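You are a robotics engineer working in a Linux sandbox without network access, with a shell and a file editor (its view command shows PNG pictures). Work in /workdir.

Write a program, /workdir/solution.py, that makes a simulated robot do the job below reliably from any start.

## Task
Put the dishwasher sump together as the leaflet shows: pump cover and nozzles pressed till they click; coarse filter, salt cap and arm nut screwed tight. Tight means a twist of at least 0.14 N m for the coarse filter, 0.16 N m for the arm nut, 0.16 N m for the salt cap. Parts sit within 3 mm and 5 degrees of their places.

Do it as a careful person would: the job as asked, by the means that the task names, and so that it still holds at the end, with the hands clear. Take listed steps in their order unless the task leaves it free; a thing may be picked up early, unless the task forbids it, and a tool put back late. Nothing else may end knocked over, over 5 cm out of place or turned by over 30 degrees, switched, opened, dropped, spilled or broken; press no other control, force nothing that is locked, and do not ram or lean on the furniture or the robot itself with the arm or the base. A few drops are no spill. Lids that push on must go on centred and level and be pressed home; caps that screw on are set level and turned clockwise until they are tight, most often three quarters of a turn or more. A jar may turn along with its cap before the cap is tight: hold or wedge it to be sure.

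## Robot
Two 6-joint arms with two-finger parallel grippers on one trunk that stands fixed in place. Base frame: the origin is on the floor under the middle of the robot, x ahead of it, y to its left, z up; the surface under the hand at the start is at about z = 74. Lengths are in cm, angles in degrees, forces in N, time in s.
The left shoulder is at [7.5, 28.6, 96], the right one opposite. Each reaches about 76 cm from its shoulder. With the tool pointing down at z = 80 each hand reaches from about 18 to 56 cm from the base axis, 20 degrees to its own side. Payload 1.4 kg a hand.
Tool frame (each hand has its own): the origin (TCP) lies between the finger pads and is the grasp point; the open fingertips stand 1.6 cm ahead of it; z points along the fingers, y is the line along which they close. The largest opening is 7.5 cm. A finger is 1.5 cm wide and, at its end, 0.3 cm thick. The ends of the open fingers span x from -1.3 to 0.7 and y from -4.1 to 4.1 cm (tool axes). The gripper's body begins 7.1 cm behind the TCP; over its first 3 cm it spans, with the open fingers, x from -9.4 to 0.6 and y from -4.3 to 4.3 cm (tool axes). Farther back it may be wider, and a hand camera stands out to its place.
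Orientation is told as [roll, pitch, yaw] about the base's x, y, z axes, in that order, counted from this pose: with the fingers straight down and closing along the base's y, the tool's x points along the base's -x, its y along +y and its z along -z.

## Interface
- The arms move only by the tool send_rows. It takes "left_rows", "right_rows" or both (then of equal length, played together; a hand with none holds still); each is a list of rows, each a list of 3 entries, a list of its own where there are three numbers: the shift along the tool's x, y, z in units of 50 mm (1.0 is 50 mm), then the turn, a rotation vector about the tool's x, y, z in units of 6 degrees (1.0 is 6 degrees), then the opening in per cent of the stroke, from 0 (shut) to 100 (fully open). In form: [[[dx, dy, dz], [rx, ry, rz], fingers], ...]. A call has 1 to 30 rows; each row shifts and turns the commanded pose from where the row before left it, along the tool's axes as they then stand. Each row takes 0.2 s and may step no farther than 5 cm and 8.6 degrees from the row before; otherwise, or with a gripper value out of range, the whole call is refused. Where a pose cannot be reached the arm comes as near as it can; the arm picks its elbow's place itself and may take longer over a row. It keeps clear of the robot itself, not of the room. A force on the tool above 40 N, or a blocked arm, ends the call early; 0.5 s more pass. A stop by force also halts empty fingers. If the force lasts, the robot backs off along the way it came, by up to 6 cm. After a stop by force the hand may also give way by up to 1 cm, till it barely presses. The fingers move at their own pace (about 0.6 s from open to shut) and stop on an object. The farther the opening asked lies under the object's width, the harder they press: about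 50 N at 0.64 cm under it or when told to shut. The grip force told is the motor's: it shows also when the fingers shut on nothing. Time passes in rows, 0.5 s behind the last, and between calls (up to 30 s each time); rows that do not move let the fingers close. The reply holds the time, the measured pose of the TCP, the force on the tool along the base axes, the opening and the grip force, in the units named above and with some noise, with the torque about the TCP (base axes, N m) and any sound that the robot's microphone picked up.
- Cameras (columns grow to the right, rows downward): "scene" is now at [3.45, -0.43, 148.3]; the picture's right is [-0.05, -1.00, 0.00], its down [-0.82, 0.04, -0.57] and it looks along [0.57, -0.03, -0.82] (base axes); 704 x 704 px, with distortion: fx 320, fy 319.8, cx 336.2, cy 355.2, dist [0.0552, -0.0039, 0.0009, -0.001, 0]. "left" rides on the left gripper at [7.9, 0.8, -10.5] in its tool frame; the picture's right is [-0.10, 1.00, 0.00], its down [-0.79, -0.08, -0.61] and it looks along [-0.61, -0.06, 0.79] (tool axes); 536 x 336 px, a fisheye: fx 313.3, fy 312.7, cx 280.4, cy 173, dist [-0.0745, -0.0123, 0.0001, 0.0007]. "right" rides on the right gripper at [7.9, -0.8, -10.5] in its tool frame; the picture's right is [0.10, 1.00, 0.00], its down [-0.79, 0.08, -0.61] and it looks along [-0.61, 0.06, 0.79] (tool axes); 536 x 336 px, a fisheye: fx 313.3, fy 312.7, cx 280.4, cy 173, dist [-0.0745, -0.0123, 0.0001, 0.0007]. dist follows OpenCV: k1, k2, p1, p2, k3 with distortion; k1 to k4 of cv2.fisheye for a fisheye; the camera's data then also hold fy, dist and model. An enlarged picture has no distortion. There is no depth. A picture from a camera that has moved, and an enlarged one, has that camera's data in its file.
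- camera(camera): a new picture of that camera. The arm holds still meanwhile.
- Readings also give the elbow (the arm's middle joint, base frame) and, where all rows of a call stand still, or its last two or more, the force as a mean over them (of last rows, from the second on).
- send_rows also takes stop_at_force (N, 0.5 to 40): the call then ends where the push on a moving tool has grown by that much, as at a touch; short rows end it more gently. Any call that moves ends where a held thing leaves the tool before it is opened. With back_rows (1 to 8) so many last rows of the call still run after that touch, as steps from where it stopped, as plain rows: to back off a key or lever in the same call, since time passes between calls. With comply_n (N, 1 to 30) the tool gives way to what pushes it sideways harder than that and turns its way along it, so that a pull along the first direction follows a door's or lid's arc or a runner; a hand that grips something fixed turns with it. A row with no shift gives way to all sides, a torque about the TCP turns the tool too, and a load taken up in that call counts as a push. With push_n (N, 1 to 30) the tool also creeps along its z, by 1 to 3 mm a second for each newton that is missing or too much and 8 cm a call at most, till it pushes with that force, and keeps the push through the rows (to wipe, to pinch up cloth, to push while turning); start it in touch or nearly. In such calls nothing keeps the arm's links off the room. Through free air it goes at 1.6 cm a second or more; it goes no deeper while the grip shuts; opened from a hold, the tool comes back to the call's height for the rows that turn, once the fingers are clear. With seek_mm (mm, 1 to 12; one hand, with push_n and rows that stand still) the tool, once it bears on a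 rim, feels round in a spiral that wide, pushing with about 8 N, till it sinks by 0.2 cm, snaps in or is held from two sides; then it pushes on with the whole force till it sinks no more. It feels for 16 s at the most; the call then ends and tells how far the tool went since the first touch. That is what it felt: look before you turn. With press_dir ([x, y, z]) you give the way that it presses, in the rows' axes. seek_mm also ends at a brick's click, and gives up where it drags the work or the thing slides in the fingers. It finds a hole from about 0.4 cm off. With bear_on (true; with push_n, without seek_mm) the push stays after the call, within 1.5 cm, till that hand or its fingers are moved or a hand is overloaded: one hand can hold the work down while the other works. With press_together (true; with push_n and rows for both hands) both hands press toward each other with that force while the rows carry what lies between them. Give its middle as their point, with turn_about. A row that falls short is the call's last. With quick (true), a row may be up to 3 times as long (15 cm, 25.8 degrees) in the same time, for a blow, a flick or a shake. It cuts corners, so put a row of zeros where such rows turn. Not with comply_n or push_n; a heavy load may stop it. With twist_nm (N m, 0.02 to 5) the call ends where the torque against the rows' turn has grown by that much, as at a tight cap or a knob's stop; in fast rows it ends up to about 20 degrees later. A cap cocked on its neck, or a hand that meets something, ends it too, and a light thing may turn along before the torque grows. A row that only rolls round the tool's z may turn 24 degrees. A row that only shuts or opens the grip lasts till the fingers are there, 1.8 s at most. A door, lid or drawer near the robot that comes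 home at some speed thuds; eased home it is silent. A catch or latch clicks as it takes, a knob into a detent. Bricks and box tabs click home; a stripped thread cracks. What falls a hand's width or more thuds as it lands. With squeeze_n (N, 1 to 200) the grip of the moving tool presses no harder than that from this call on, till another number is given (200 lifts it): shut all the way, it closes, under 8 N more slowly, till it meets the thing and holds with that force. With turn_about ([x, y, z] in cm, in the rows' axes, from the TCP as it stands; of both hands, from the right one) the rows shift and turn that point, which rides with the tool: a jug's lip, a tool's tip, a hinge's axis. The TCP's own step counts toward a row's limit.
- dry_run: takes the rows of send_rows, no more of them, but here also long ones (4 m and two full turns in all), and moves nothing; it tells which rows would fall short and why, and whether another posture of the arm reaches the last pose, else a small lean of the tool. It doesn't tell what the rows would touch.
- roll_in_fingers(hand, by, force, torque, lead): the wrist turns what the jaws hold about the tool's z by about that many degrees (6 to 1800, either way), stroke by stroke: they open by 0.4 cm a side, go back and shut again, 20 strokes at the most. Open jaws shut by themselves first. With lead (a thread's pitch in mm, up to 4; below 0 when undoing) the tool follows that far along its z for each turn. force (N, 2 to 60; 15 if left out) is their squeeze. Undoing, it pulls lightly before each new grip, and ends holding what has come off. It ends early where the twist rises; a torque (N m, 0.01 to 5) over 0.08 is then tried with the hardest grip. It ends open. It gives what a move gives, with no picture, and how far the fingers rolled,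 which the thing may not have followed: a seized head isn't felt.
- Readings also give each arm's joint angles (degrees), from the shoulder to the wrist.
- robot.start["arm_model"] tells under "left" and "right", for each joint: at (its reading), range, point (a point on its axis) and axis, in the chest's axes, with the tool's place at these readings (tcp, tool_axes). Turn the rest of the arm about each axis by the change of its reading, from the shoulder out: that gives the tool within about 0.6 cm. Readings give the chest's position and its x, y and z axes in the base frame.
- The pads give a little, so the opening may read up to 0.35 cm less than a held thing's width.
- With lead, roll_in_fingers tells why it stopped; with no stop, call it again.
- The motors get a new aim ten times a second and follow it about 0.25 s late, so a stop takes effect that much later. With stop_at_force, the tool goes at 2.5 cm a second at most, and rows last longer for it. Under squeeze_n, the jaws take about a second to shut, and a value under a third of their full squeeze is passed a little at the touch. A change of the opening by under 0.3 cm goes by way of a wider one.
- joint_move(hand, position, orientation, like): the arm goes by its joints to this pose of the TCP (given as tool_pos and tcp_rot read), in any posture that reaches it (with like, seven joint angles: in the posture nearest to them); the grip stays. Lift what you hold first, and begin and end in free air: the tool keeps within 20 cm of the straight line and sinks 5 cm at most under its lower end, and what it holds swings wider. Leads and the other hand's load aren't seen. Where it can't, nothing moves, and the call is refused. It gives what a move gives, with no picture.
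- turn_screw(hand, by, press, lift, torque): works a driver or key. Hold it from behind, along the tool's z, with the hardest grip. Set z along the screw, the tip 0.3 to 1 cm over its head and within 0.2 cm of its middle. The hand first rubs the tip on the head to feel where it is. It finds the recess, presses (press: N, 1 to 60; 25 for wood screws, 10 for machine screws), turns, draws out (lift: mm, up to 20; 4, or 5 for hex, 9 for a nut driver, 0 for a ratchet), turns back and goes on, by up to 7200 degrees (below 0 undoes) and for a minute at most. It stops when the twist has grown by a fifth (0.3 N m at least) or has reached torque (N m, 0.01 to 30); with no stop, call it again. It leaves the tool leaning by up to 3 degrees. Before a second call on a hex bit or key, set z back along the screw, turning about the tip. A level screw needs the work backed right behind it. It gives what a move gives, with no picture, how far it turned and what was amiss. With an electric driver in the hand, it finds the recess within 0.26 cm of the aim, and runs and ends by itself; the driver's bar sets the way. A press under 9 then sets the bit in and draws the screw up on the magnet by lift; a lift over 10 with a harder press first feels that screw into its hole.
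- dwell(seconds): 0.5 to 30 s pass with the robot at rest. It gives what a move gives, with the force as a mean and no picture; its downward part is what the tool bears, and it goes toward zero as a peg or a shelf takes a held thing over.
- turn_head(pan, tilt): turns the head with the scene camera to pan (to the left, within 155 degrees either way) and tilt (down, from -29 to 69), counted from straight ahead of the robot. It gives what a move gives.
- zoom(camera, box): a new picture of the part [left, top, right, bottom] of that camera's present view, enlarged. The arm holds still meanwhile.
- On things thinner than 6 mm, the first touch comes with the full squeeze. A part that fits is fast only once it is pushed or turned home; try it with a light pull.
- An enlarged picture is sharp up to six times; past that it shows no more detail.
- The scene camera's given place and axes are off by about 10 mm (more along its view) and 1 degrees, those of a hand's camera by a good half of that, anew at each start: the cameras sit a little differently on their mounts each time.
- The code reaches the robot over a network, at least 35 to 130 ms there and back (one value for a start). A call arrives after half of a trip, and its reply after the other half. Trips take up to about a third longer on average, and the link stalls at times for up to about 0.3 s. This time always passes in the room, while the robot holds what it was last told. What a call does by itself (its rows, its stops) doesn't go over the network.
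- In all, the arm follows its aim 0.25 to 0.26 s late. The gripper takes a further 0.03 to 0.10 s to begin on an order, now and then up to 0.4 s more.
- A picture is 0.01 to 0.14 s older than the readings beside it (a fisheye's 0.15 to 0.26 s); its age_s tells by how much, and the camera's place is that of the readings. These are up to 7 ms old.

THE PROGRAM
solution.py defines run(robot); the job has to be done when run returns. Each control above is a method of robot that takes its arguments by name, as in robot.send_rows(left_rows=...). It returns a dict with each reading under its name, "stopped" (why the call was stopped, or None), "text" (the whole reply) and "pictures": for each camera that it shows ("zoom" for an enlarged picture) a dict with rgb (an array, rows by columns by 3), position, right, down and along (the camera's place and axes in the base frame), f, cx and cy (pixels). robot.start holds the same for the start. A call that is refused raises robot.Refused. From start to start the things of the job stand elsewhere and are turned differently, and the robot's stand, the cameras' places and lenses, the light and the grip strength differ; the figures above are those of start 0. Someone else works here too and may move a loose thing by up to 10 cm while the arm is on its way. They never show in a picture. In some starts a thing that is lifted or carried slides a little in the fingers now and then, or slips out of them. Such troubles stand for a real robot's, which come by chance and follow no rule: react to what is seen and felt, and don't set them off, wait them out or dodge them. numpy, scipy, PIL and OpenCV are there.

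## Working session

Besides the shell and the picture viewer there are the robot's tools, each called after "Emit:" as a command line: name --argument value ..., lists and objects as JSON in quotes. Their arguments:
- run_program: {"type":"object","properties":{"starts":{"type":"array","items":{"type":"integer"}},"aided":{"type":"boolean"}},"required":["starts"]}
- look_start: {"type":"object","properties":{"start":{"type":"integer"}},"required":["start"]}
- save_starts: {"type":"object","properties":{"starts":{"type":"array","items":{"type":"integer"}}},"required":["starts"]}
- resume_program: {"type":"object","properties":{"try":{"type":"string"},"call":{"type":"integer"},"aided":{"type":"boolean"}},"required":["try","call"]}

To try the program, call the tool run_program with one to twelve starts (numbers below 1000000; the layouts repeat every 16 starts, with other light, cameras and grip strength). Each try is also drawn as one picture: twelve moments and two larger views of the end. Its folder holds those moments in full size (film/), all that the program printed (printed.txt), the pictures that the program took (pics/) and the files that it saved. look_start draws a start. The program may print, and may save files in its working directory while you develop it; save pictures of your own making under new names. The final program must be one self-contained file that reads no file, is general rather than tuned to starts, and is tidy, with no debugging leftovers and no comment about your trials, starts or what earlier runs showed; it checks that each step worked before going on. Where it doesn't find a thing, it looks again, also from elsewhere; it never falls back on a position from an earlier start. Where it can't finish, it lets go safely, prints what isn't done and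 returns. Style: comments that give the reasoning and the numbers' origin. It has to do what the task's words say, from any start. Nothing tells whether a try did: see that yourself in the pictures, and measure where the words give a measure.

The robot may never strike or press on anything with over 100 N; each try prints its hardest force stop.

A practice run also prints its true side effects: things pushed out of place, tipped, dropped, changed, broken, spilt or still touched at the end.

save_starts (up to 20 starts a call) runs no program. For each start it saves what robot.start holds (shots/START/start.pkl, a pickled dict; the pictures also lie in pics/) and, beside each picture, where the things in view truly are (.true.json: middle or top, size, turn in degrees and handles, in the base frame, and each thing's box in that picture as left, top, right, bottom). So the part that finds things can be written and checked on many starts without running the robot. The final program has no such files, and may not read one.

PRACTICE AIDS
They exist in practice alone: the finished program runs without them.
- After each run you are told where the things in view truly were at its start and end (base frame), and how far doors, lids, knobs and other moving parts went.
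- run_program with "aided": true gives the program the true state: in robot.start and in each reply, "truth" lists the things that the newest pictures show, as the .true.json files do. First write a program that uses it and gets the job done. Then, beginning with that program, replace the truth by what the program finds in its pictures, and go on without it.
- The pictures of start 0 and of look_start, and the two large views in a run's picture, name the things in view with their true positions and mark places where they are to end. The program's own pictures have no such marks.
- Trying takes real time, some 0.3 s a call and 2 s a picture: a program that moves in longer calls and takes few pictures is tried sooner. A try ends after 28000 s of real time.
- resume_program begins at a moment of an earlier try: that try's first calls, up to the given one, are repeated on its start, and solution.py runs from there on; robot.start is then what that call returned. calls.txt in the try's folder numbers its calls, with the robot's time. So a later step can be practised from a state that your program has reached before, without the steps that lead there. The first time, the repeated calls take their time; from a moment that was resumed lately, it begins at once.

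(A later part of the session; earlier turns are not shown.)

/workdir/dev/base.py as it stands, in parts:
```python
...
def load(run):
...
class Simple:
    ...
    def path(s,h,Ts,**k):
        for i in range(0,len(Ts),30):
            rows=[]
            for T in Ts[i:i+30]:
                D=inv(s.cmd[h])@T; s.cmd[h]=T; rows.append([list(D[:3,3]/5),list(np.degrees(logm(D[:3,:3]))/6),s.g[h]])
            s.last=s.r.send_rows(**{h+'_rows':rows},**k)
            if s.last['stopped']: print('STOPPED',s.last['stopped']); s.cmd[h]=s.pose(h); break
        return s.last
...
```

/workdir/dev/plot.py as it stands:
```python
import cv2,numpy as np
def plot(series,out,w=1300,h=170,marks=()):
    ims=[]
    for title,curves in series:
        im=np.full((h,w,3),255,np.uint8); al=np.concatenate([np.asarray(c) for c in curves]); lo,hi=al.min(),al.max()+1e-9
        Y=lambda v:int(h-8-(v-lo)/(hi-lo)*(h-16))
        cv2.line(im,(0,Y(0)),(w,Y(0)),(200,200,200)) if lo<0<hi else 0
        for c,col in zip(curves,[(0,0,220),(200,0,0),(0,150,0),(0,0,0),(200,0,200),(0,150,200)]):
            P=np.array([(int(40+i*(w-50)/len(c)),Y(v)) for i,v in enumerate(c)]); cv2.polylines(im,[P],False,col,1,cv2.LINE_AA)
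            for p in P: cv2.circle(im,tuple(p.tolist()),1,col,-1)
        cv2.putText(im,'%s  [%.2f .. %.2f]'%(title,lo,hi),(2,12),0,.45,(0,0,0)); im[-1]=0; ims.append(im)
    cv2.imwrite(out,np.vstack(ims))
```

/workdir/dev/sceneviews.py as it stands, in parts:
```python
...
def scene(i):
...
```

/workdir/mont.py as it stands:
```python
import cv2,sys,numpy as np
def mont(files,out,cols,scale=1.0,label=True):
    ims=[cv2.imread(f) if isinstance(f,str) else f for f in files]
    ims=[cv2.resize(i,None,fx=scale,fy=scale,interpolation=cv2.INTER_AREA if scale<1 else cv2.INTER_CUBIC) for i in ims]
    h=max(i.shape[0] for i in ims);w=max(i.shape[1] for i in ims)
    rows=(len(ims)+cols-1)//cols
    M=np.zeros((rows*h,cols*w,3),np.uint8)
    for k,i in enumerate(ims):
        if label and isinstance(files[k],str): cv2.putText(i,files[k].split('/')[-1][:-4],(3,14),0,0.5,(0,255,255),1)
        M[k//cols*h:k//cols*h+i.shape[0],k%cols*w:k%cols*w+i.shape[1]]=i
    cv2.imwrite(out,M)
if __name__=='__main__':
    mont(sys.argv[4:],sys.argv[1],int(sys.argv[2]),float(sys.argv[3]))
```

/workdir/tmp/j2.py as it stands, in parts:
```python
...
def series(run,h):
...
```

View /workdir/tmp/m.png

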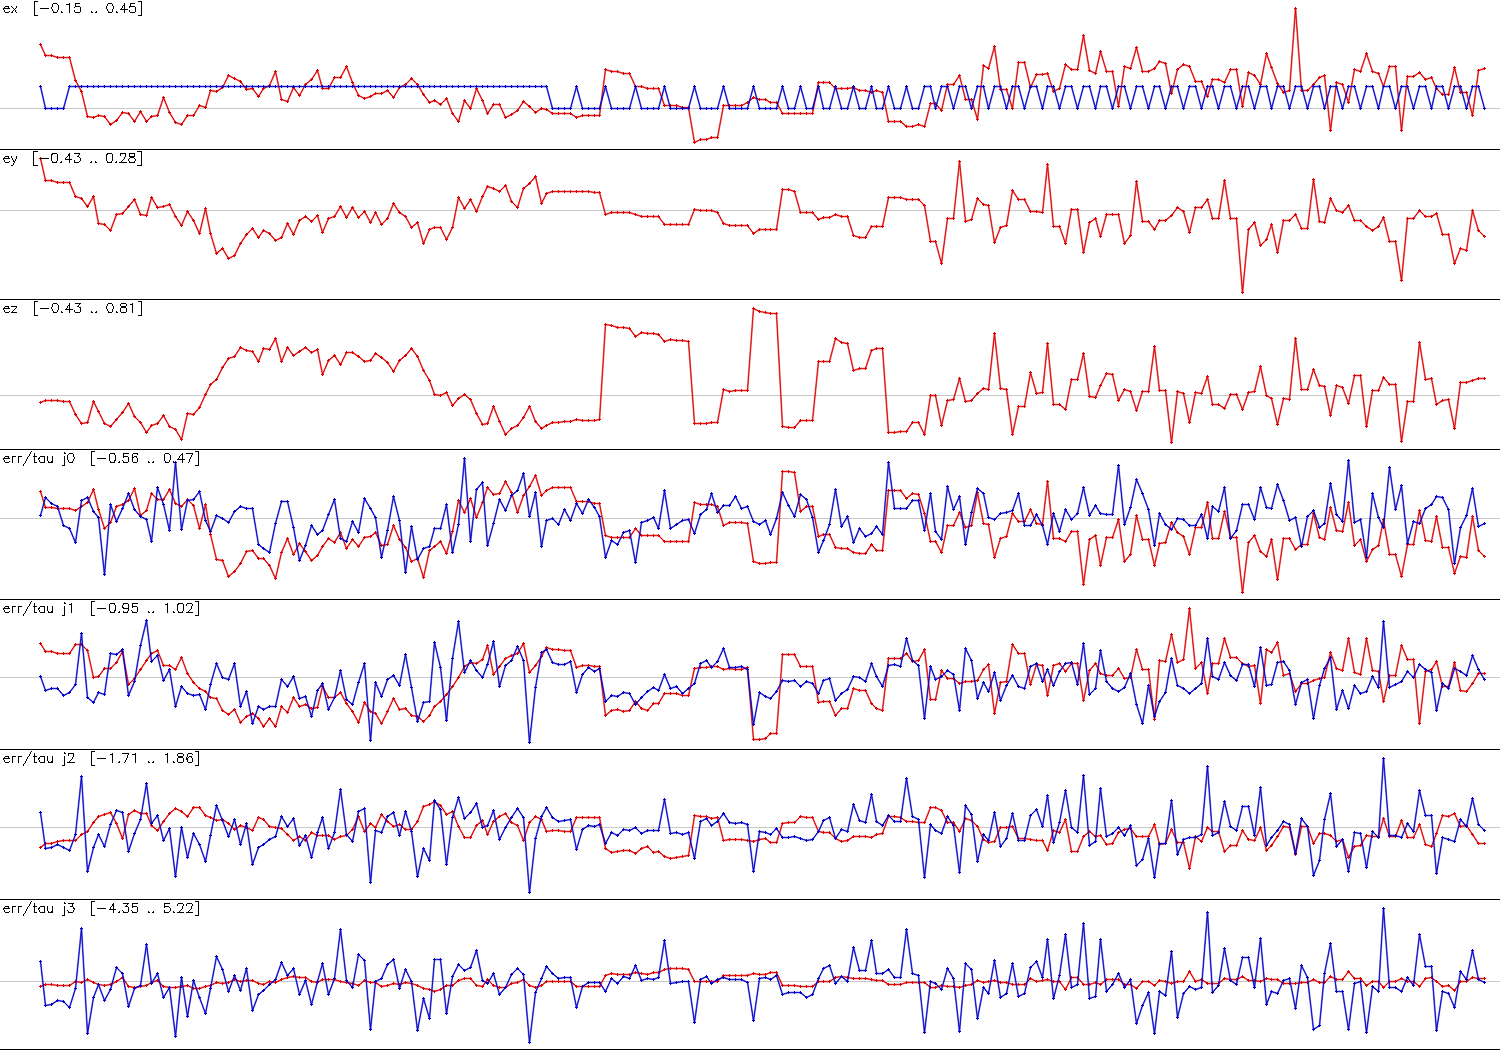

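```bash
cd /workdir && cat > tmp/j4.py <<'E'
import sys; sys.path.insert(0,'/workdir/tmp')
from j2 import *
for run,h in (('runs/011_start6','left'),('runs/011_start7','left'),('runs/010_start3','right'),('runs/010_start3','left')):
    S=[s for s in series(run,h) if s['name']=='send_rows' and abs(s['qc'][1]-s['q'][1])>1.2]
    print(run,h)
    for s in S[:14]: print(s['n'],s['qc']-s['q'],-s['tau'],(-s['tau']/np.radians(s['qc']-s['q'])).round())
E
python tmp/j4.py; python - <<'E'
import sys; sys.path.insert(0,'/workdir/dev')
from base import *
L=load('/workdir/runs/011_start7'); print(L[128][3]['text']); print(L[0][3]['arm_model']['right'])
E
```

```text
runs/011_start6 left
101 [-0.03  1.23 -0.64  1.21  0.35 -0.04] [-0.21  1.82  1.4   0.52  0.01  0.02] [ 367.   85. -125.   25.    2.  -28.]
113 [-0.08  1.39 -0.38  1.23 -0.18 -0.2 ] [ 0.53  1.65  2.41  1.63 -0.2  -0.13] [-384.   68. -365.   76.   66.   36.]
114 [-0.12  1.52 -0.46  1.37 -0.01 -0.11] [ 0.22  1.21  0.93  0.35 -0.07  0.06] [-109.   46. -117.   15.  288.  -32.]
115 [-0.    1.69 -0.55  1.54  0.13 -0.18] [-0.21  1.59  1.13  0.36  0.02 -0.01] [6998.   54. -117.   13.    8.    3.]
116 [-0.01  1.41  0.05  1.22 -0.04 -0.27] [ 0.12  0.88 -0.12 -0.54 -0.08  0.08] [-623.   36. -127.  -25.  115.  -17.]
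117 [-0.08  1.32  0.26  1.35 -0.26 -0.38] [ 0.1   1.36  0.51 -0.14 -0.08  0.06] [-73.  59. 114.  -6.  17.  -9.]
119 [ 0.01  1.45  0.2   1.96 -0.35 -0.13] [-0.14  2.51  2.29  1.09 -0.01 -0.1 ] [-852.   99.  666.   32.    2.   45.]
120 [-0.07  2.17  0.39  1.43 -0.51 -0.1 ] [-0.12  3.38  3.02  1.44 -0.1  -0.08] [ 99.  89. 449.  58.  11.  49.]
121 [ 0.02  2.55  0.5   1.32 -0.64  0.01] [ 0.25  2.88  0.6  -0.75 -0.22  0.16] [ 686.   65.   69.  -33.   20. 1827.]
122 [ 0.03  2.51  0.59  1.27 -0.63  0.02] [ 0.24  2.17  0.84 -0.19 -0.13  0.04] [422.  49.  82.  -9.  12. 126.]
123 [ 0.01  3.05  1.21  0.59 -1.2   0.14] [-0.01  4.52  2.98  0.83 -0.17  0.  ] [-150.   85.  141.   81.    8.    1.]
124 [-0.04  4.14  1.15 -0.03 -1.49  0.22] [ 0.13  6.06  3.55  0.66 -0.35  0.01] [ -194.    84.   176. -1497.    13.     2.]
125 [-0.02  5.13  1.4  -1.15 -1.5   0.35] [-0.27  6.91  3.07 -0.19 -0.33  0.11] [666.  77. 126.   9.  13.  18.]
126 [-0.16  5.96  1.94 -2.6  -1.96  0.49] [-0.04  7.53  3.   -0.57 -0.48  0.24] [15. 72. 88. 13. 14. 28.]
runs/011_start7 left
106 [-0.4  -1.78  1.53 -0.38  0.72  0.16] [ 0.   -0.52 -0.65 -0.38  0.02 -0.01] [ -0.  17. -24.  58.   1.  -4.]
125 [-0.35  1.52  1.65 -2.76  0.4   0.42] [-0.32  2.84  1.05 -0.4  -0.11  0.07] [ 52. 107.  36.   8. -15.  10.]
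126 [-0.4   2.43  2.08 -3.72  0.19  0.75] [-0.44  4.47  2.07 -0.18 -0.06  0.1 ] [ 64. 106.  57.   3. -17.   8.]
127 [-0.38  3.44  2.29 -4.56  0.19  0.89] [-0.44  5.2   2.05 -0.53 -0.14  0.18] [ 66.  87.  51.   7. -43.  11.]
128 [-0.47  4.29  2.7  -4.96 -0.05  1.26] [-0.47  6.34  2.15 -0.94 -0.24  0.23] [ 57.  85.  46.  11. 253.  11.]
129 [-0.54  5.28  2.97 -6.08 -0.38  1.33] [-0.59  8.14  2.9  -1.03 -0.39  0.34] [62. 88. 56. 10. 59. 15.]
134 [-0.04 -1.7   1.52 -0.77  0.45  0.09] [ 0.41 -0.77 -0.83 -0.46 -0.05  0.05] [-523.   26.  -31.   34.   -7.   31.]
142 [-0.47 -1.3   1.09 -0.57  0.46  0.5 ] [-0.26  0.19  0.7   0.39  0.14 -0.02] [ 32.  -8.  37. -40.  18.  -2.]
143 [-0.41 -1.4   0.98 -0.47  0.53  0.4 ] [ 0.19 -0.02  0.55  0.34 -0.1   0.05] [-27.   1.  32. -42. -11.   7.]
144 [-0.32 -1.25  1.01 -0.61  0.16  0.29] [-0.07 -0.63 -0.31 -0.01  0.04  0.01] [ 12.  29. -17.   1.  14.   2.]
149 [-0.23 -1.42  0.07 -0.08  0.1   0.22] [-0.08 -0.81 -0.54 -0.1   0.01  0.02] [  20.   33. -430.   72.    8.    4.]
191 [-0.47 -1.92  2.55 -1.49  0.14  0.13] [-0.38  0.69  0.95  0.73  0.06 -0.02] [ 47. -21.  21. -28.  25. -10.]
192 [-0.44 -1.97  2.52 -1.47  0.2   0.17] [-0.16  0.64  2.01  1.92  0.03 -0.08] [ 21. -19.  46. -75.   9. -27.]
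193 [-0.46 -1.49  2.48 -1.42  0.2   0.15] [ 0.03  0.13 -0.4  -0.5   0.    0.01] [-4. -5. -9. 20.  1.  3.]
runs/010_start3 right
28 [ 0.07  1.34  0.65 -1.78  0.13  0.33] [-0.01  2.56  1.33  0.01 -0.01  0.01] [ -6. 109. 118.  -0.  -6.   1.]
29 [ 0.07  1.83  0.97 -2.59  0.13  0.33] [-0.01  3.62  1.96  0.12  0.01 -0.02] [ -5. 113. 115.  -3.   4.  -3.]
30 [-0.01  2.3   1.33 -3.46  0.01  0.25] [ 0.17  4.22  1.91 -0.22 -0.1   0.05] [-707.  105.   83.    4. -947.   12.]
31 [ 0.06  3.03  1.17 -3.79  0.08  0.34] [ 0.02  4.81  1.87 -0.51 -0.09  0.  ] [ 17.  91.  92.   8. -67.   0.]
32 [ 0.06  2.12  0.37 -1.99  0.05  0.35] [ 0.07  2.84  1.26 -0.2  -0.02 -0.01] [ 68.  77. 193.   6. -16.  -2.]
33 [ 0.06  1.23 -0.19 -0.54  0.06  0.35] [ 0.05  0.99 -0.   -0.43 -0.04  0.05] [ 44.  46.   1.  46. -36.   7.]
44 [-0.56 -5.9  -1.71  9.01  0.7  -0.81] [-0.38  4.78  1.53 -0.56 -0.12  0.02] [ 39. -46. -51.  -4. -10.  -1.]
46 [-1.25 -3.65 -0.01  6.85  0.19 -1.36] [-1.02  8.86  2.78 -0.91 -0.2  -0.1 ] [    47.   -139. -12022.     -8.    -60.      4.]
48 [-1.02 -5.67 -0.41 11.44  0.44 -1.02] [-0.74  5.86  2.39 -0.15  0.05 -0.08] [  42.  -59. -337.   -1.    7.    5.]
49 [-0.79 -7.35 -1.13 16.11  1.53 -0.86] [-0.81  3.86  2.62  0.68  0.24 -0.05] [  58.  -30. -133.    2.    9.    4.]
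50 [-0.46 -8.29 -2.31 17.84  0.97 -0.45] [-0.04  1.88  1.78  0.71 -0.07  0.12] [  6. -13. -44.   2.  -4. -15.]
51 [-0.2  -8.69 -3.58 14.7   0.4  -0.39] [ 0.32  0.8   1.57  0.94 -0.11  0.  ] [-92.  -5. -25.   4. -15.  -0.]
52 [-0.12 -8.84 -4.88 13.2  -0.09 -0.39] [-0.07 -0.55 -0.29  0.02 -0.03  0.06] [31.  4.  3.  0. 17. -8.]
53 [ 0.07 -8.31 -5.23 12.57 -0.22 -0.36] [-0.05  0.03  1.2   0.87  0.04 -0.02] [-43.  -0. -13.   4. -10.   3.]
runs/010_start3 left
time_s: 184.4
left_tool_pos: [51.88, 0.73, 80.22]
left_tcp_rot: [0.8, -31.4, 2.7]
left_ft_force: [-5.1, 2.4, 15.0]
left_mean force: [-5.9, 2.66, 14.96]
left_ft_torque: [0.21, 0.45, 0.04]
left_gripper_width: 3.48
left_finger_force: 59.2
left_joint angles: [35.9, 54.7, 0.0, 67.2, 33.1, 109.7, 34.5]
left_elbow: [25.09, 16.21, 111.31]
right_tool_pos: [27.43, -43.89, 99.47]
right_tcp_rot: [-0.7, -17.1, -33.5]
right_ft_force: [-0.1, 0.7, 0.0]
right_mean force: [0.01, 0.59, -0.12]
right_ft_torque: [-0.03, 0.05, 0.0]
right_gripper_width: 2.26
right_finger_force: 0.0
right_joint angles: [-32.5, -9.8, 0.0, 109.6, 63.1, 90.9, 1.0]
right_elbow: [3.9, -28.71, 121.99]
left joints allow a turn about the tool's z of: [160.0, -80.0]
chest position: [-0.03, 0.0, 95.99]
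chest axes: [[1.0, 0.0, 0.0003], [0.0, 1.0, 0.0], [-0.0003, 0.0, 1.0]]
head pan, tilt: [-7.9, 57.0]
{'at': [-45.61, 3.07, 0.0, 93.51, 82.93, 90.54, -45.41], 'range': [[-148.0, 173.0], [-88.0, 118.0], [0.0, 0.0], [2.0, 175.0], [-88.0, 88.0], [2.0, 178.0], [-118.0, 118.0]], 'point': [[6.0, -30.0, -4.09], [7.4, -31.43, 0.0], [7.4, -31.43, 0.0], [8.39, -32.44, 26.36], [25.9, -50.32, 29.51], [28.7, -53.19, 22.15], [25.94, -50.41, 18.58]], 'axis': [[0.0, 0.0, 1.0], [0.7146, 0.6996, 0.0], [0.0, 0.0, 0.0], [0.7146, 0.6996, 0.0], [0.7146, 0.6996, 0.0], [-0.6995, 0.7145, -0.0086], [-0.0008, -0.0128, -0.9999]], 'slides': [False, False, False, False, False, False, False], 'tcp': [21.53, -50.56, 5.49], 'tool_axes': [[-1.0, 0.0036, 0.0008], [0.0035, 0.9999, -0.0128], [-0.0008, -0.0128, -0.9999]]}
```

```bash
cd /workdir/runs/011_start7 && ls fit_01[01-3]* && python ../../mont.py ../../tmp/m.png 3 0.8 $(ls fit_009[3-9]*cover* fit_011[0-9]* fit_013[0-6]*cover* | tail -6)
```

```text
fit_0107_037_pumpcover.jpg
fit_0109_038_pumpcover.jpg
fit_0110_039_sump.jpg
fit_0110_040_sump.jpg
fit_0112_041_pumpcover.jpg
fit_0113_042_sump.jpg
fit_0113_043_sump.jpg
fit_0130_044_pumpcover.jpg
fit_0131_045_sump.jpg
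fit_0131_046_sump.jpg
fit_0136_047_sump.jpg
fit_0136_048_sump.jpg
fit_0136_049_pumpcover.jpg
fit_0138_050_flatsieve.jpg
```

View /workdir/tmp/m.png

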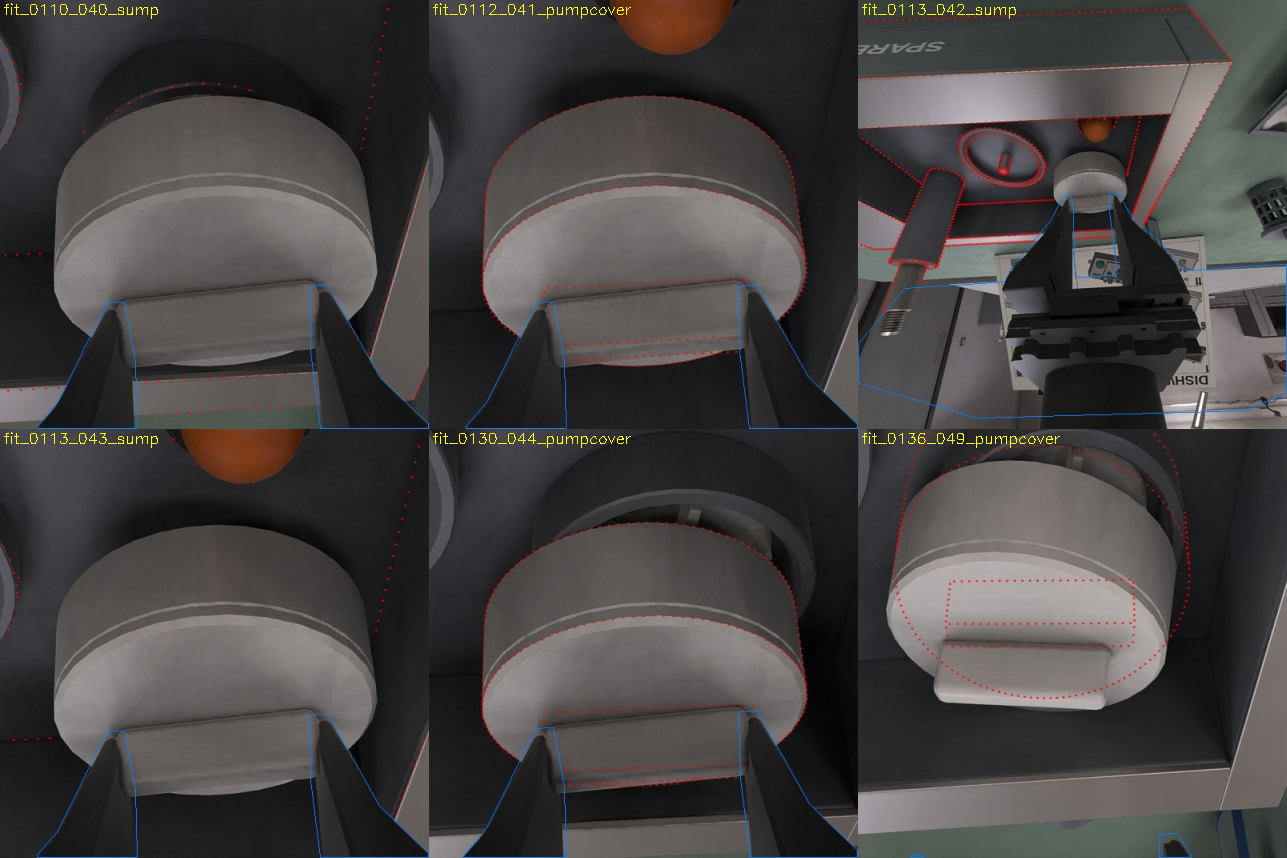

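```bash
cd /workdir && cat dev/sumpcal.py dev/partcal.py; python - <<'E'
import json,glob
for f in glob.glob('/workdir/shots/0/pics/*scene.true.json'):
    d=json.load(open(f)); 
    for t in (d if isinstance(d,list) else d.get('things',d)): print({k:v for k,v in t.items() if k not in('box','boxes')})
E
```

```text
from lib import *
P=dict(L=14.25,W=7.75,H=5.,x0=-12.75,x1=6.25,w=6.,fl=0.8,px=-9.1,py=2.4,pro=2.5,pri=2.2,pz=1.7,pinr=.25,pinz=2.3,fx=-2.8,fy=-.4,fro=3.,fri=2.65,fz=1.4,studr=.35,studz=2.3,
 sx=-9.8,sy=-3.3,sro=1.25,sri=.6,sz=1.4,cx=3.5,cy=1.85,cr=1.2,cz=8.6,c2r=.6,c2z=11.5,c3r=.45,c3z=12.8,nx=10.55,ny=-3.9,nro=2.,nri=1.5,nz=6.2)
def sump(p):
    g=type('o',(),p); s=Shape(0.3)
    s.rectangle(-g.L,g.L,-g.W,g.W,g.H).rectangle(-g.L,g.L,-g.W,g.W,0).posts(-g.L,g.L,-g.W,g.W,0,g.H).rectangle(g.x0,g.x1,-g.w,g.w,g.H).rectangle(g.x0,g.x1,-g.w,g.w,g.fl)
    s.block(-g.L,g.x0,-g.W,g.W,0,g.H).block(g.x1,g.L,-g.W,g.W,0,g.H).block(-g.L,g.L,-g.W,-g.w,0,g.H).block(-g.L,g.L,g.w,g.W,0,g.H).block(-g.L,g.L,-g.W,g.W,0,g.fl)
    def tube(x,y,ro,ri,z0,z1): s.lathe([(ro,z0),(ro,z1),(ri,z1),(ri,z0)],(x,y),faint=(0,3))
    tube(g.px,g.py,g.pro,g.pri,g.fl,g.pz); tube(g.fx,g.fy,g.fro,g.fri,g.fl,g.fz); tube(g.sx,g.sy,g.sro,g.sri,g.fl,g.sz); tube(g.nx,g.ny,g.nro,g.nri,g.H,g.nz)
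    s.circle(g.sro,g.fl,(g.sx,g.sy)).circle(g.nro,g.H,(g.nx,g.ny))
    s.lathe([(g.pinr,g.fl),(g.pinr,g.pinz),(0,g.pinz)],(g.px,g.py),faint=(0,))
    s.lathe([(g.studr,g.fl),(g.studr,g.studz),(0,g.studz)],(g.fx,g.fy),faint=(0,))
    s.lathe([(g.cr,g.fl),(g.cr,g.cz),(g.c2r,g.cz),(g.c2r,g.c2z),(g.c3r,g.c2z),(g.c3r,g.c3z),(0,g.c3z)],(g.cx,g.cy),faint=(4,))
    return s
def blind(v):
    for poly in ([(176,205),(192,225),(172,390),(345,390),(345,225),(362,205),(536,350),(536,536),(0,536),(0,335)],):
        cv2.fillPoly(v.blind,[np.array(poly)],1)
def bundle(views,build,P,fixed=(),iters=(2,2,1.5,1,1,.7,.7,.5,.5),sig=0.3,camprior=None):
    keys=[k for k in P if k not in fixed]; P0=dict(P)
    for w in iters:
        S=build(P); Ss=[build({**P,k:P[k]+1e-5}) for k in keys]
        H=np.eye(len(keys))/sig**2; b=-np.array([P[k]-P0[k] for k in keys])/sig**2; back=[];res=[]
        for v in views:
            eye=v.pose[:3,3]; A,T=S.edges(eye); keep=v.shows(v.pixels(A))&~S.hides(eye,A)&((A-eye)@v.pose[:3,2]>3)
            if keep.sum()<10: continue
            u,n=v.outline(A[keep],T[keep]); J=normal_motion(v,A[keep],n,np.zeros(3))
            D=np.array([((s.edges(eye)[0][keep]-A[keep])*J[:,:3]).sum(1)/1e-5 for s in Ss]).T
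            pl,st=v.crossings(u,n,int(3*w)+2); pull=st**2*np.exp(-.5*(pl/w)**2); pull/=(pull.sum(1)+.15)[:,None]*w*w
            W=pull.sum(1); r=(pull*pl).sum(1)
            Hc=J.T@(J*W[:,None])+(np.diag([1,1,1,300,300,300]) if camprior is None else inv(camprior)); Hx=J.T@(D*W[:,None]); bc=J.T@r
            H+=D.T@(D*W[:,None])-Hx.T@np.linalg.solve(Hc,Hx); b+=D.T@r-Hx.T@np.linalg.solve(Hc,bc); back.append((v,Hc,Hx,bc)); res.append(np.sqrt((pull*pl**2).sum()/W.sum()))
        d=np.linalg.solve(H,b)
        for k,x in zip(keys,d): P[k]+=x
        for v,Hc,Hx,bc in back: v.pose=inv(nudged(np.eye(4),np.linalg.solve(Hc,bc-Hx@d)))@v.pose
    print('rms',np.mean(res),' '.join(f'{k}={P[k]:.3f}({s:.3f})' for k,s in zip(keys,np.sqrt(np.diag(inv(H))))))
if __name__=='__main__':
    L=load('runs/005_start3'); G=upright(47.38,-8.55,74,-np.pi/2); S=sump(P); views=[]
    for n,name,k,r in L:
        if name=='send_rows': last=r
        if name!='zoom' or k['box'][0]==190: continue
        p=r['pictures']['zoom']; v=View(rgbpic(p),told(p)); v.told=told(p); v.cam=k['camera']; v.n=n
        if k['camera']!='scene':
            blind(v); v.last=last
            if abs(last[k['camera']+'_tool_pos'][1]+5)>16: continue
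        t=time.time(); Lv=lever(G[:3,3]-v.pose[:3,3])
        f=fitted([v],[(S,np.eye(4))],G,Lv@doubt(.7,.7,2,2)@Lv.T,tries=5); v.pose=inv(f.pose)@v.pose
        print(n,k['camera'],round(f.quality,2),f.count,offset(G@v.pose,v.told)*[1,1,1,57.3,57.3,57.3],round(time.time()-t,2)); 
        if f.quality>.4: views.append(v)
    bundle(views,sump,P,fixed=('L',)); bundle(views,sump,P,fixed=('L',)); S=sump(P)
    pickle.dump([(v.n,v.cam,v.told,v.pose,getattr(v,'last',None)) for v in views],open('tmp/v.pkl','wb'))
    mont([draw(v,v.edges([(S,np.eye(4))])[0],s=704/v.size)[:560] for v in [views[i] for i in (0,3,7,15)]],'tmp/a.png',2)
from lib import *
from sumpcal import bundle
def o(p): return type('o',(),p)
def impeller(p):
    g=o(p); s=Shape(.1).lathe([(g.R,0),(g.R,g.d),(g.hr,g.d),(g.hr,g.H),(g.ir,g.H),(g.ir,0)],faint=(2,5))
    return s
def ring(p):
    g=o(p); return Shape(.1).lathe([(g.R,0),(g.R,g.H),(g.c,g.H),(g.i,g.iz),(g.i,0)],faint=(4,))
def nozzle(p):
    g=o(p); return Shape(.07).lathe([(g.R,.7),(g.R,g.a),(g.t,g.H),(g.d,g.H),(0,g.H)])
def nut(p):
    g=o(p); return Shape(.1).lathe([(g.R,0),(g.R,g.H),(g.i,g.H),(g.i,0)],faint=(3,))
def arm(p):
    g=o(p); s=Shape(.15).lathe([(g.R,0),(g.R,g.H),(g.c,g.H),(g.i,g.iz),(g.i,0)],faint=(0,4))
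    s.block(-g.L,g.L,-g.W,g.W,0,g.h).rectangle(-g.L,g.L,-g.W,g.W,g.h).rectangle(-g.L,g.L,-g.W,g.W,0).posts(-g.L,g.L,-g.W,g.W,0,g.h)
    for x in (-g.b,-g.a,g.a,g.b): s.circle(g.hr,g.h,(x,0)).circle(g.hi,g.h-.03,(x,0))
    return s
def cap(p):
    g=o(p); return Shape(.12).lathe([(g.R,0),(g.R,g.a),(g.t,g.H),(0,g.H)])
def fine(p):
    g=o(p); return Shape(.15).lathe([(g.r,0),(g.r,g.a),(g.R,g.a),(g.R,g.H),(g.c,g.H),(g.i,g.iz),(g.i,0)],faint=(1,6))
def rib(s,g): return s.block(-g.l,g.l,-g.w,g.w,g.b,g.H).rectangle(-g.l,g.l,-g.w,g.w,g.H).rectangle(-g.l,g.l,-g.w,g.w,g.b).posts(-g.l,g.l,-g.w,g.w,g.b,g.H)
def coarse(p):
    g=o(p); return rib(Shape(.15).lathe([(g.r,0),(g.r,g.a),(g.R,g.a),(g.R,g.b),(0,g.b)],faint=(1,)),g)
def cover(p):
    g=o(p); return rib(Shape(.15).lathe([(g.R,0),(g.R,g.b),(0,g.b)]),g)
def sieve(p):
    g=o(p); s=Shape(.25).block(-g.L,g.L,-g.W,g.W,0,.05).rectangle(-g.L,g.L,-g.W,g.W,g.h).rectangle(-g.l,g.l,-g.w,g.w,g.h)
    for x,y in itertools.product(range(-8,9,2),range(-4,5,2)):
        if np.hypot(x-.37,y+.9)>3.7 and np.hypot(x-6.67,y-1.4)>2.1: s.circle(g.dr,.15,(x+g.dx,y+g.dy))
    return s.lathe([(g.R,.15),(g.R,g.H),(g.i,g.H),(g.i,0.15)],(g.x,g.y),faint=(0,3)).circle(g.hr,.15,(g.hx,g.hy))
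def board(p):
    g=o(p); return Shape(.3).block(-g.L,g.L,-g.W,g.W,0,g.H).rectangle(-g.L,g.L,-g.W,g.W,g.H)
PP=dict(impeller=(impeller,dict(R=1.8,d=.22,hr=.65,H=2.,ir=.3),('R',),(38.3,-30.4,75.3,-84)),
 ring=(ring,dict(R=1.27,H=.8,c=.8,i=.72,iz=.7),('H',),(38.8,-35.8,75.3,0)),
 nozzle=(nozzle,dict(R=.75,a=1.8,t=.55,H=2.,d=.17),('R',),(32.8,-40.7,74.6,0)),
 nut=(nut,dict(R=1.5,H=1.5,i=.52),('R',),(39.3,-40.9,75.3,0)),
 arm=(arm,dict(R=1.6,H=2.,c=.8,i=.72,iz=1.9,L=10.2,W=1.3,h=1.3,a=4.6,b=8.2,hr=.52,hi=.42),('L',),(64.8,-34.7,74,-86)),
 cap=(cap,dict(R=2.42,a=1.5,t=2.25,H=1.8),('R',),(66.6,-51.8,74,0)),
 fine=(fine,dict(r=2.5,a=5.1,R=2.8,H=6.,c=2.25,i=2.,iz=5.8),('H',),(60.7,15.3,74,0)),
 coarse=(coarse,dict(r=1.8,a=5.8,R=2.4,b=6.1,l=2.2,w=.45,H=7.3),('R',),(56.6,23.4,74,-72)),
 cover=(cover,dict(R=2.88,b=1.9,l=1.6,w=.4,H=3.1),('R',),(73.,21.4,74,-105)),
 sieve=(sieve,dict(L=10.1,W=6.6,l=9.7,w=6.2,h=.3,R=2.95,i=2.55,H=1.2,x=.5,y=-.5,hr=1.4,hx=6.8,hy=1.8,dr=.76,dx=.13,dy=.41),(),(38.2,20.3,75.4,-104)))
def views5():
    L=load('runs/005_start3'); K={h:Kin(L[0][3],h) for h in ('left','right')}; out=[]
    X=dict(left=[-3.25,-0.15,0.95,3.71,-0.77,-0.53,-0.52,-0.07,1.28,-0.24,0.08,0.04],right=[2.32,0.3,1.21,-4.96,-0.13,3.36,-1.41,0.2,-0.01,0.11,0.27,0.07])
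    G0=upright(47.38,-8.55,74,-np.pi/2); C=G0@inv(nudged(G0,[2.01,3.46,0,0,0,3.14*DEG]))
    for n,name,k,r in L:
        if name=='send_rows': last=r
        if name!='zoom' or k['camera']=='scene': continue
        h=k['camera']; p=r['pictures']['zoom']; T=frame(rot(last[h+'_tcp_rot']),last[h+'_tool_pos']); q=np.radians(last[h+'_joint angles'])[[0,1,3,4,5,6]]; x=np.array(X[h])
        az=q[0]*(1 if h=='right' else -1); E=dict(right=[-1.49,0.21,1.04,0.18,0,0.21],left=[-0.73,-0.2,1.33,-0.36,0.01,-0.49])[h]
        e=np.r_[[0,0,.4],turned(az)@[1.2,-3.3,-3.9]*DEG] if h=='right' else np.r_[[.5,1,-.5],turned(az)@[-.4,4.5,-1.1]*DEG]
        v=View(rgbpic(p),nudged(T,e)@nudged(inv(T)@told(p),np.array(E)*[1,1,1,DEG,DEG,DEG])); v.n=n
        poly=(np.array([(176,205),(192,225),(172,390),(345,390),(345,225),(362,205),(536,350),(536,536),(0,536),(0,335)])-[268,277])/302*v.f+v.centre
        cv2.fillPoly(v.blind,[poly.astype(int)],1); out.append(v)
    return out
if __name__=='__main__':
  V=views5(); ims=[]
  for name in sys.argv[1:]:
    b,P,fx,(x,y,z,a)=PP[name]; S=b(P); G=upright(x,y,z,a*DEG); use=[]
    for v in V:
        c=apply(inv(v.pose),G[:3,3]); sc=v.f/c[2]
        if c[2]<5 or sc<(11 if name in('sieve','arm') else 19) or v.shows(v.pixels(apply(G,S.points))).mean()<.4: continue
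        f=fitted([v],[(S,np.eye(4))],G,doubt(.7,.7,1,2),tries=4); v._maps={}
        if f.quality>.5:
            w=View.__new__(View); w.__dict__=dict(v.__dict__); w.pose=inv(f.pose)@v.pose; w.sc=sc*f.count**.5; use.append(w)
            print(v.n,round(f.quality,2),offset(f.pose,G)[:3].round(1),end='; ') if len(use)<5 else 0
    print('\n',name,len(use)); bundle(use,b,P,fixed=fx,iters=(4,3,3,2,2,1.5,1.5,1,1,1,.7,.7),sig=.1,camprior=doubt(.3,.3,.3,1)); S=b(P)
    for v in sorted(use,key=lambda v:-v.sc)[:2]:
        pts=v.edges([(S,np.eye(4))])[0]; u=v.pixels(pts); lo=np.maximum(u.min(0)-12,0).astype(int); n=int((u.max(0)-lo).max()+12); s=310/n
        im=draw(v,pts,s=s); lo=(lo*s).astype(int); ims.append(im[lo[1]:lo[1]+310,lo[0]:lo[0]+310])
  mont(ims,'tmp/a.png',5)
{'name': 'pump impeller', 'centre': [50.5, -33.1, 76.3], 'size': [3.6, 3.6, 2.0], 'yaw': -122.0, 'tilt': 0, 'foot_top_z': [75.3, 77.3]}
{'name': 'valve ball', 'centre': [42.4, -45.9, 76.0], 'size': [1.8, 1.8, 1.8], 'yaw': -32.0, 'tilt': 0, 'foot_top_z': [75.1, 76.9]}
{'name': 'flat sieve', 'centre': [38.6, 21.3, 76.0], 'size': [20.2, 13.2, 1.2], 'yaw': -75.0, 'tilt': 0, 'foot_top_z': [75.4, 76.6]}
{'name': 'fine filter', 'centre': [61.1, 14.2, 77.0], 'size': [5.7, 5.6, 6.0], 'yaw': -69.0, 'tilt': 0, 'foot_top_z': [74.0, 80.0]}
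{'name': 'thrust ring', 'centre': [47.6, -37.7, 75.7], 'size': [2.6, 2.5, 0.8], 'yaw': -122.0, 'tilt': 0, 'foot_top_z': [75.3, 76.1]}
{'name': 'nozzle arm', 'centre': [61.9, -36.5, 75.0], 'size': [20.4, 3.2, 2.0], 'yaw': -97.0, 'tilt': 0, 'foot_top_z': [74.0, 76.0]}
{'name': 'pump cover', 'centre': [54.2, 32.6, 75.5], 'size': [5.8, 5.8, 3.1], 'yaw': -100.0, 'tilt': 0, 'foot_top_z': [74.0, 77.1]}
{'name': 'coarse filter', 'centre': [69.3, 22.9, 77.6], 'size': [4.8, 4.8, 7.3], 'yaw': -91.0, 'tilt': 0, 'foot_top_z': [74.0, 81.3]}
{'name': 'arm nut', 'centre': [44.9, -42.1, 76.0], 'size': [3.0, 3.0, 1.5], 'yaw': -122.0, 'tilt': 0, 'foot_top_z': [75.3, 76.8]}
{'name': 'yellow nozzle', 'centre': [39.8, -37.8, 75.6], 'size': [1.5, 1.5, 2.0], 'yaw': -122.0, 'tilt': 0, 'foot_top_z': [74.6, 76.6]}
{'name': 'green nozzle', 'centre': [45.2, -29.4, 75.6], 'size': [1.5, 1.5, 2.0], 'yaw': -122.0, 'tilt': 0, 'foot_top_z': [74.6, 76.6]}
{'name': 'green nozzle', 'centre': [37.2, -42.0, 75.6], 'size': [1.5, 1.5, 2.0], 'yaw': -122.0, 'tilt': 0, 'foot_top_z': [74.6, 76.6]}
{'name': 'yellow nozzle', 'centre': [42.5, -33.6, 75.6], 'size': [1.5, 1.5, 2.0], 'yaw': -122.0, 'tilt': 0, 'foot_top_z': [74.6, 76.6]}
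{'name': 'salt cap', 'centre': [69.5, -41.3, 74.9], 'size': [4.9, 4.9, 1.8], 'yaw': -96.0, 'tilt': 0, 'foot_top_z': [74.0, 75.8]}
{'name': 'sieve rest', 'centre': [38.3, 22.5, 74.7], 'size': [11.5, 10.0, 1.4], 'yaw': -75.0, 'tilt': 0, 'foot_top_z': [74.0, 75.4]}
{'name': 'peg board', 'centre': [44.6, -37.8, 74.9], 'size': [21.0, 12.4, 1.9], 'yaw': -122.0, 'tilt': 0, 'foot_top_z': [74.0, 75.9]}
```

View /workdir/start0/pics/000_scene.png

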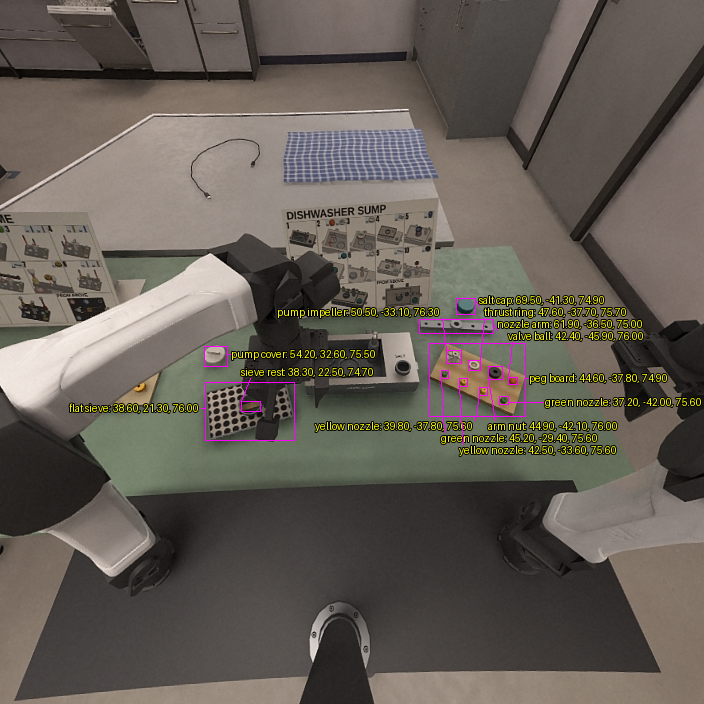

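```bash
cd /workdir/runs/011_start6 && python ../../mont.py ../../tmp/m.png 3 1 fit_0091_034* fit_0150_057* fit_0158_060* fit_0173_065* fit_0189_075* fit_0189_076*
```

```text
(no output)
```

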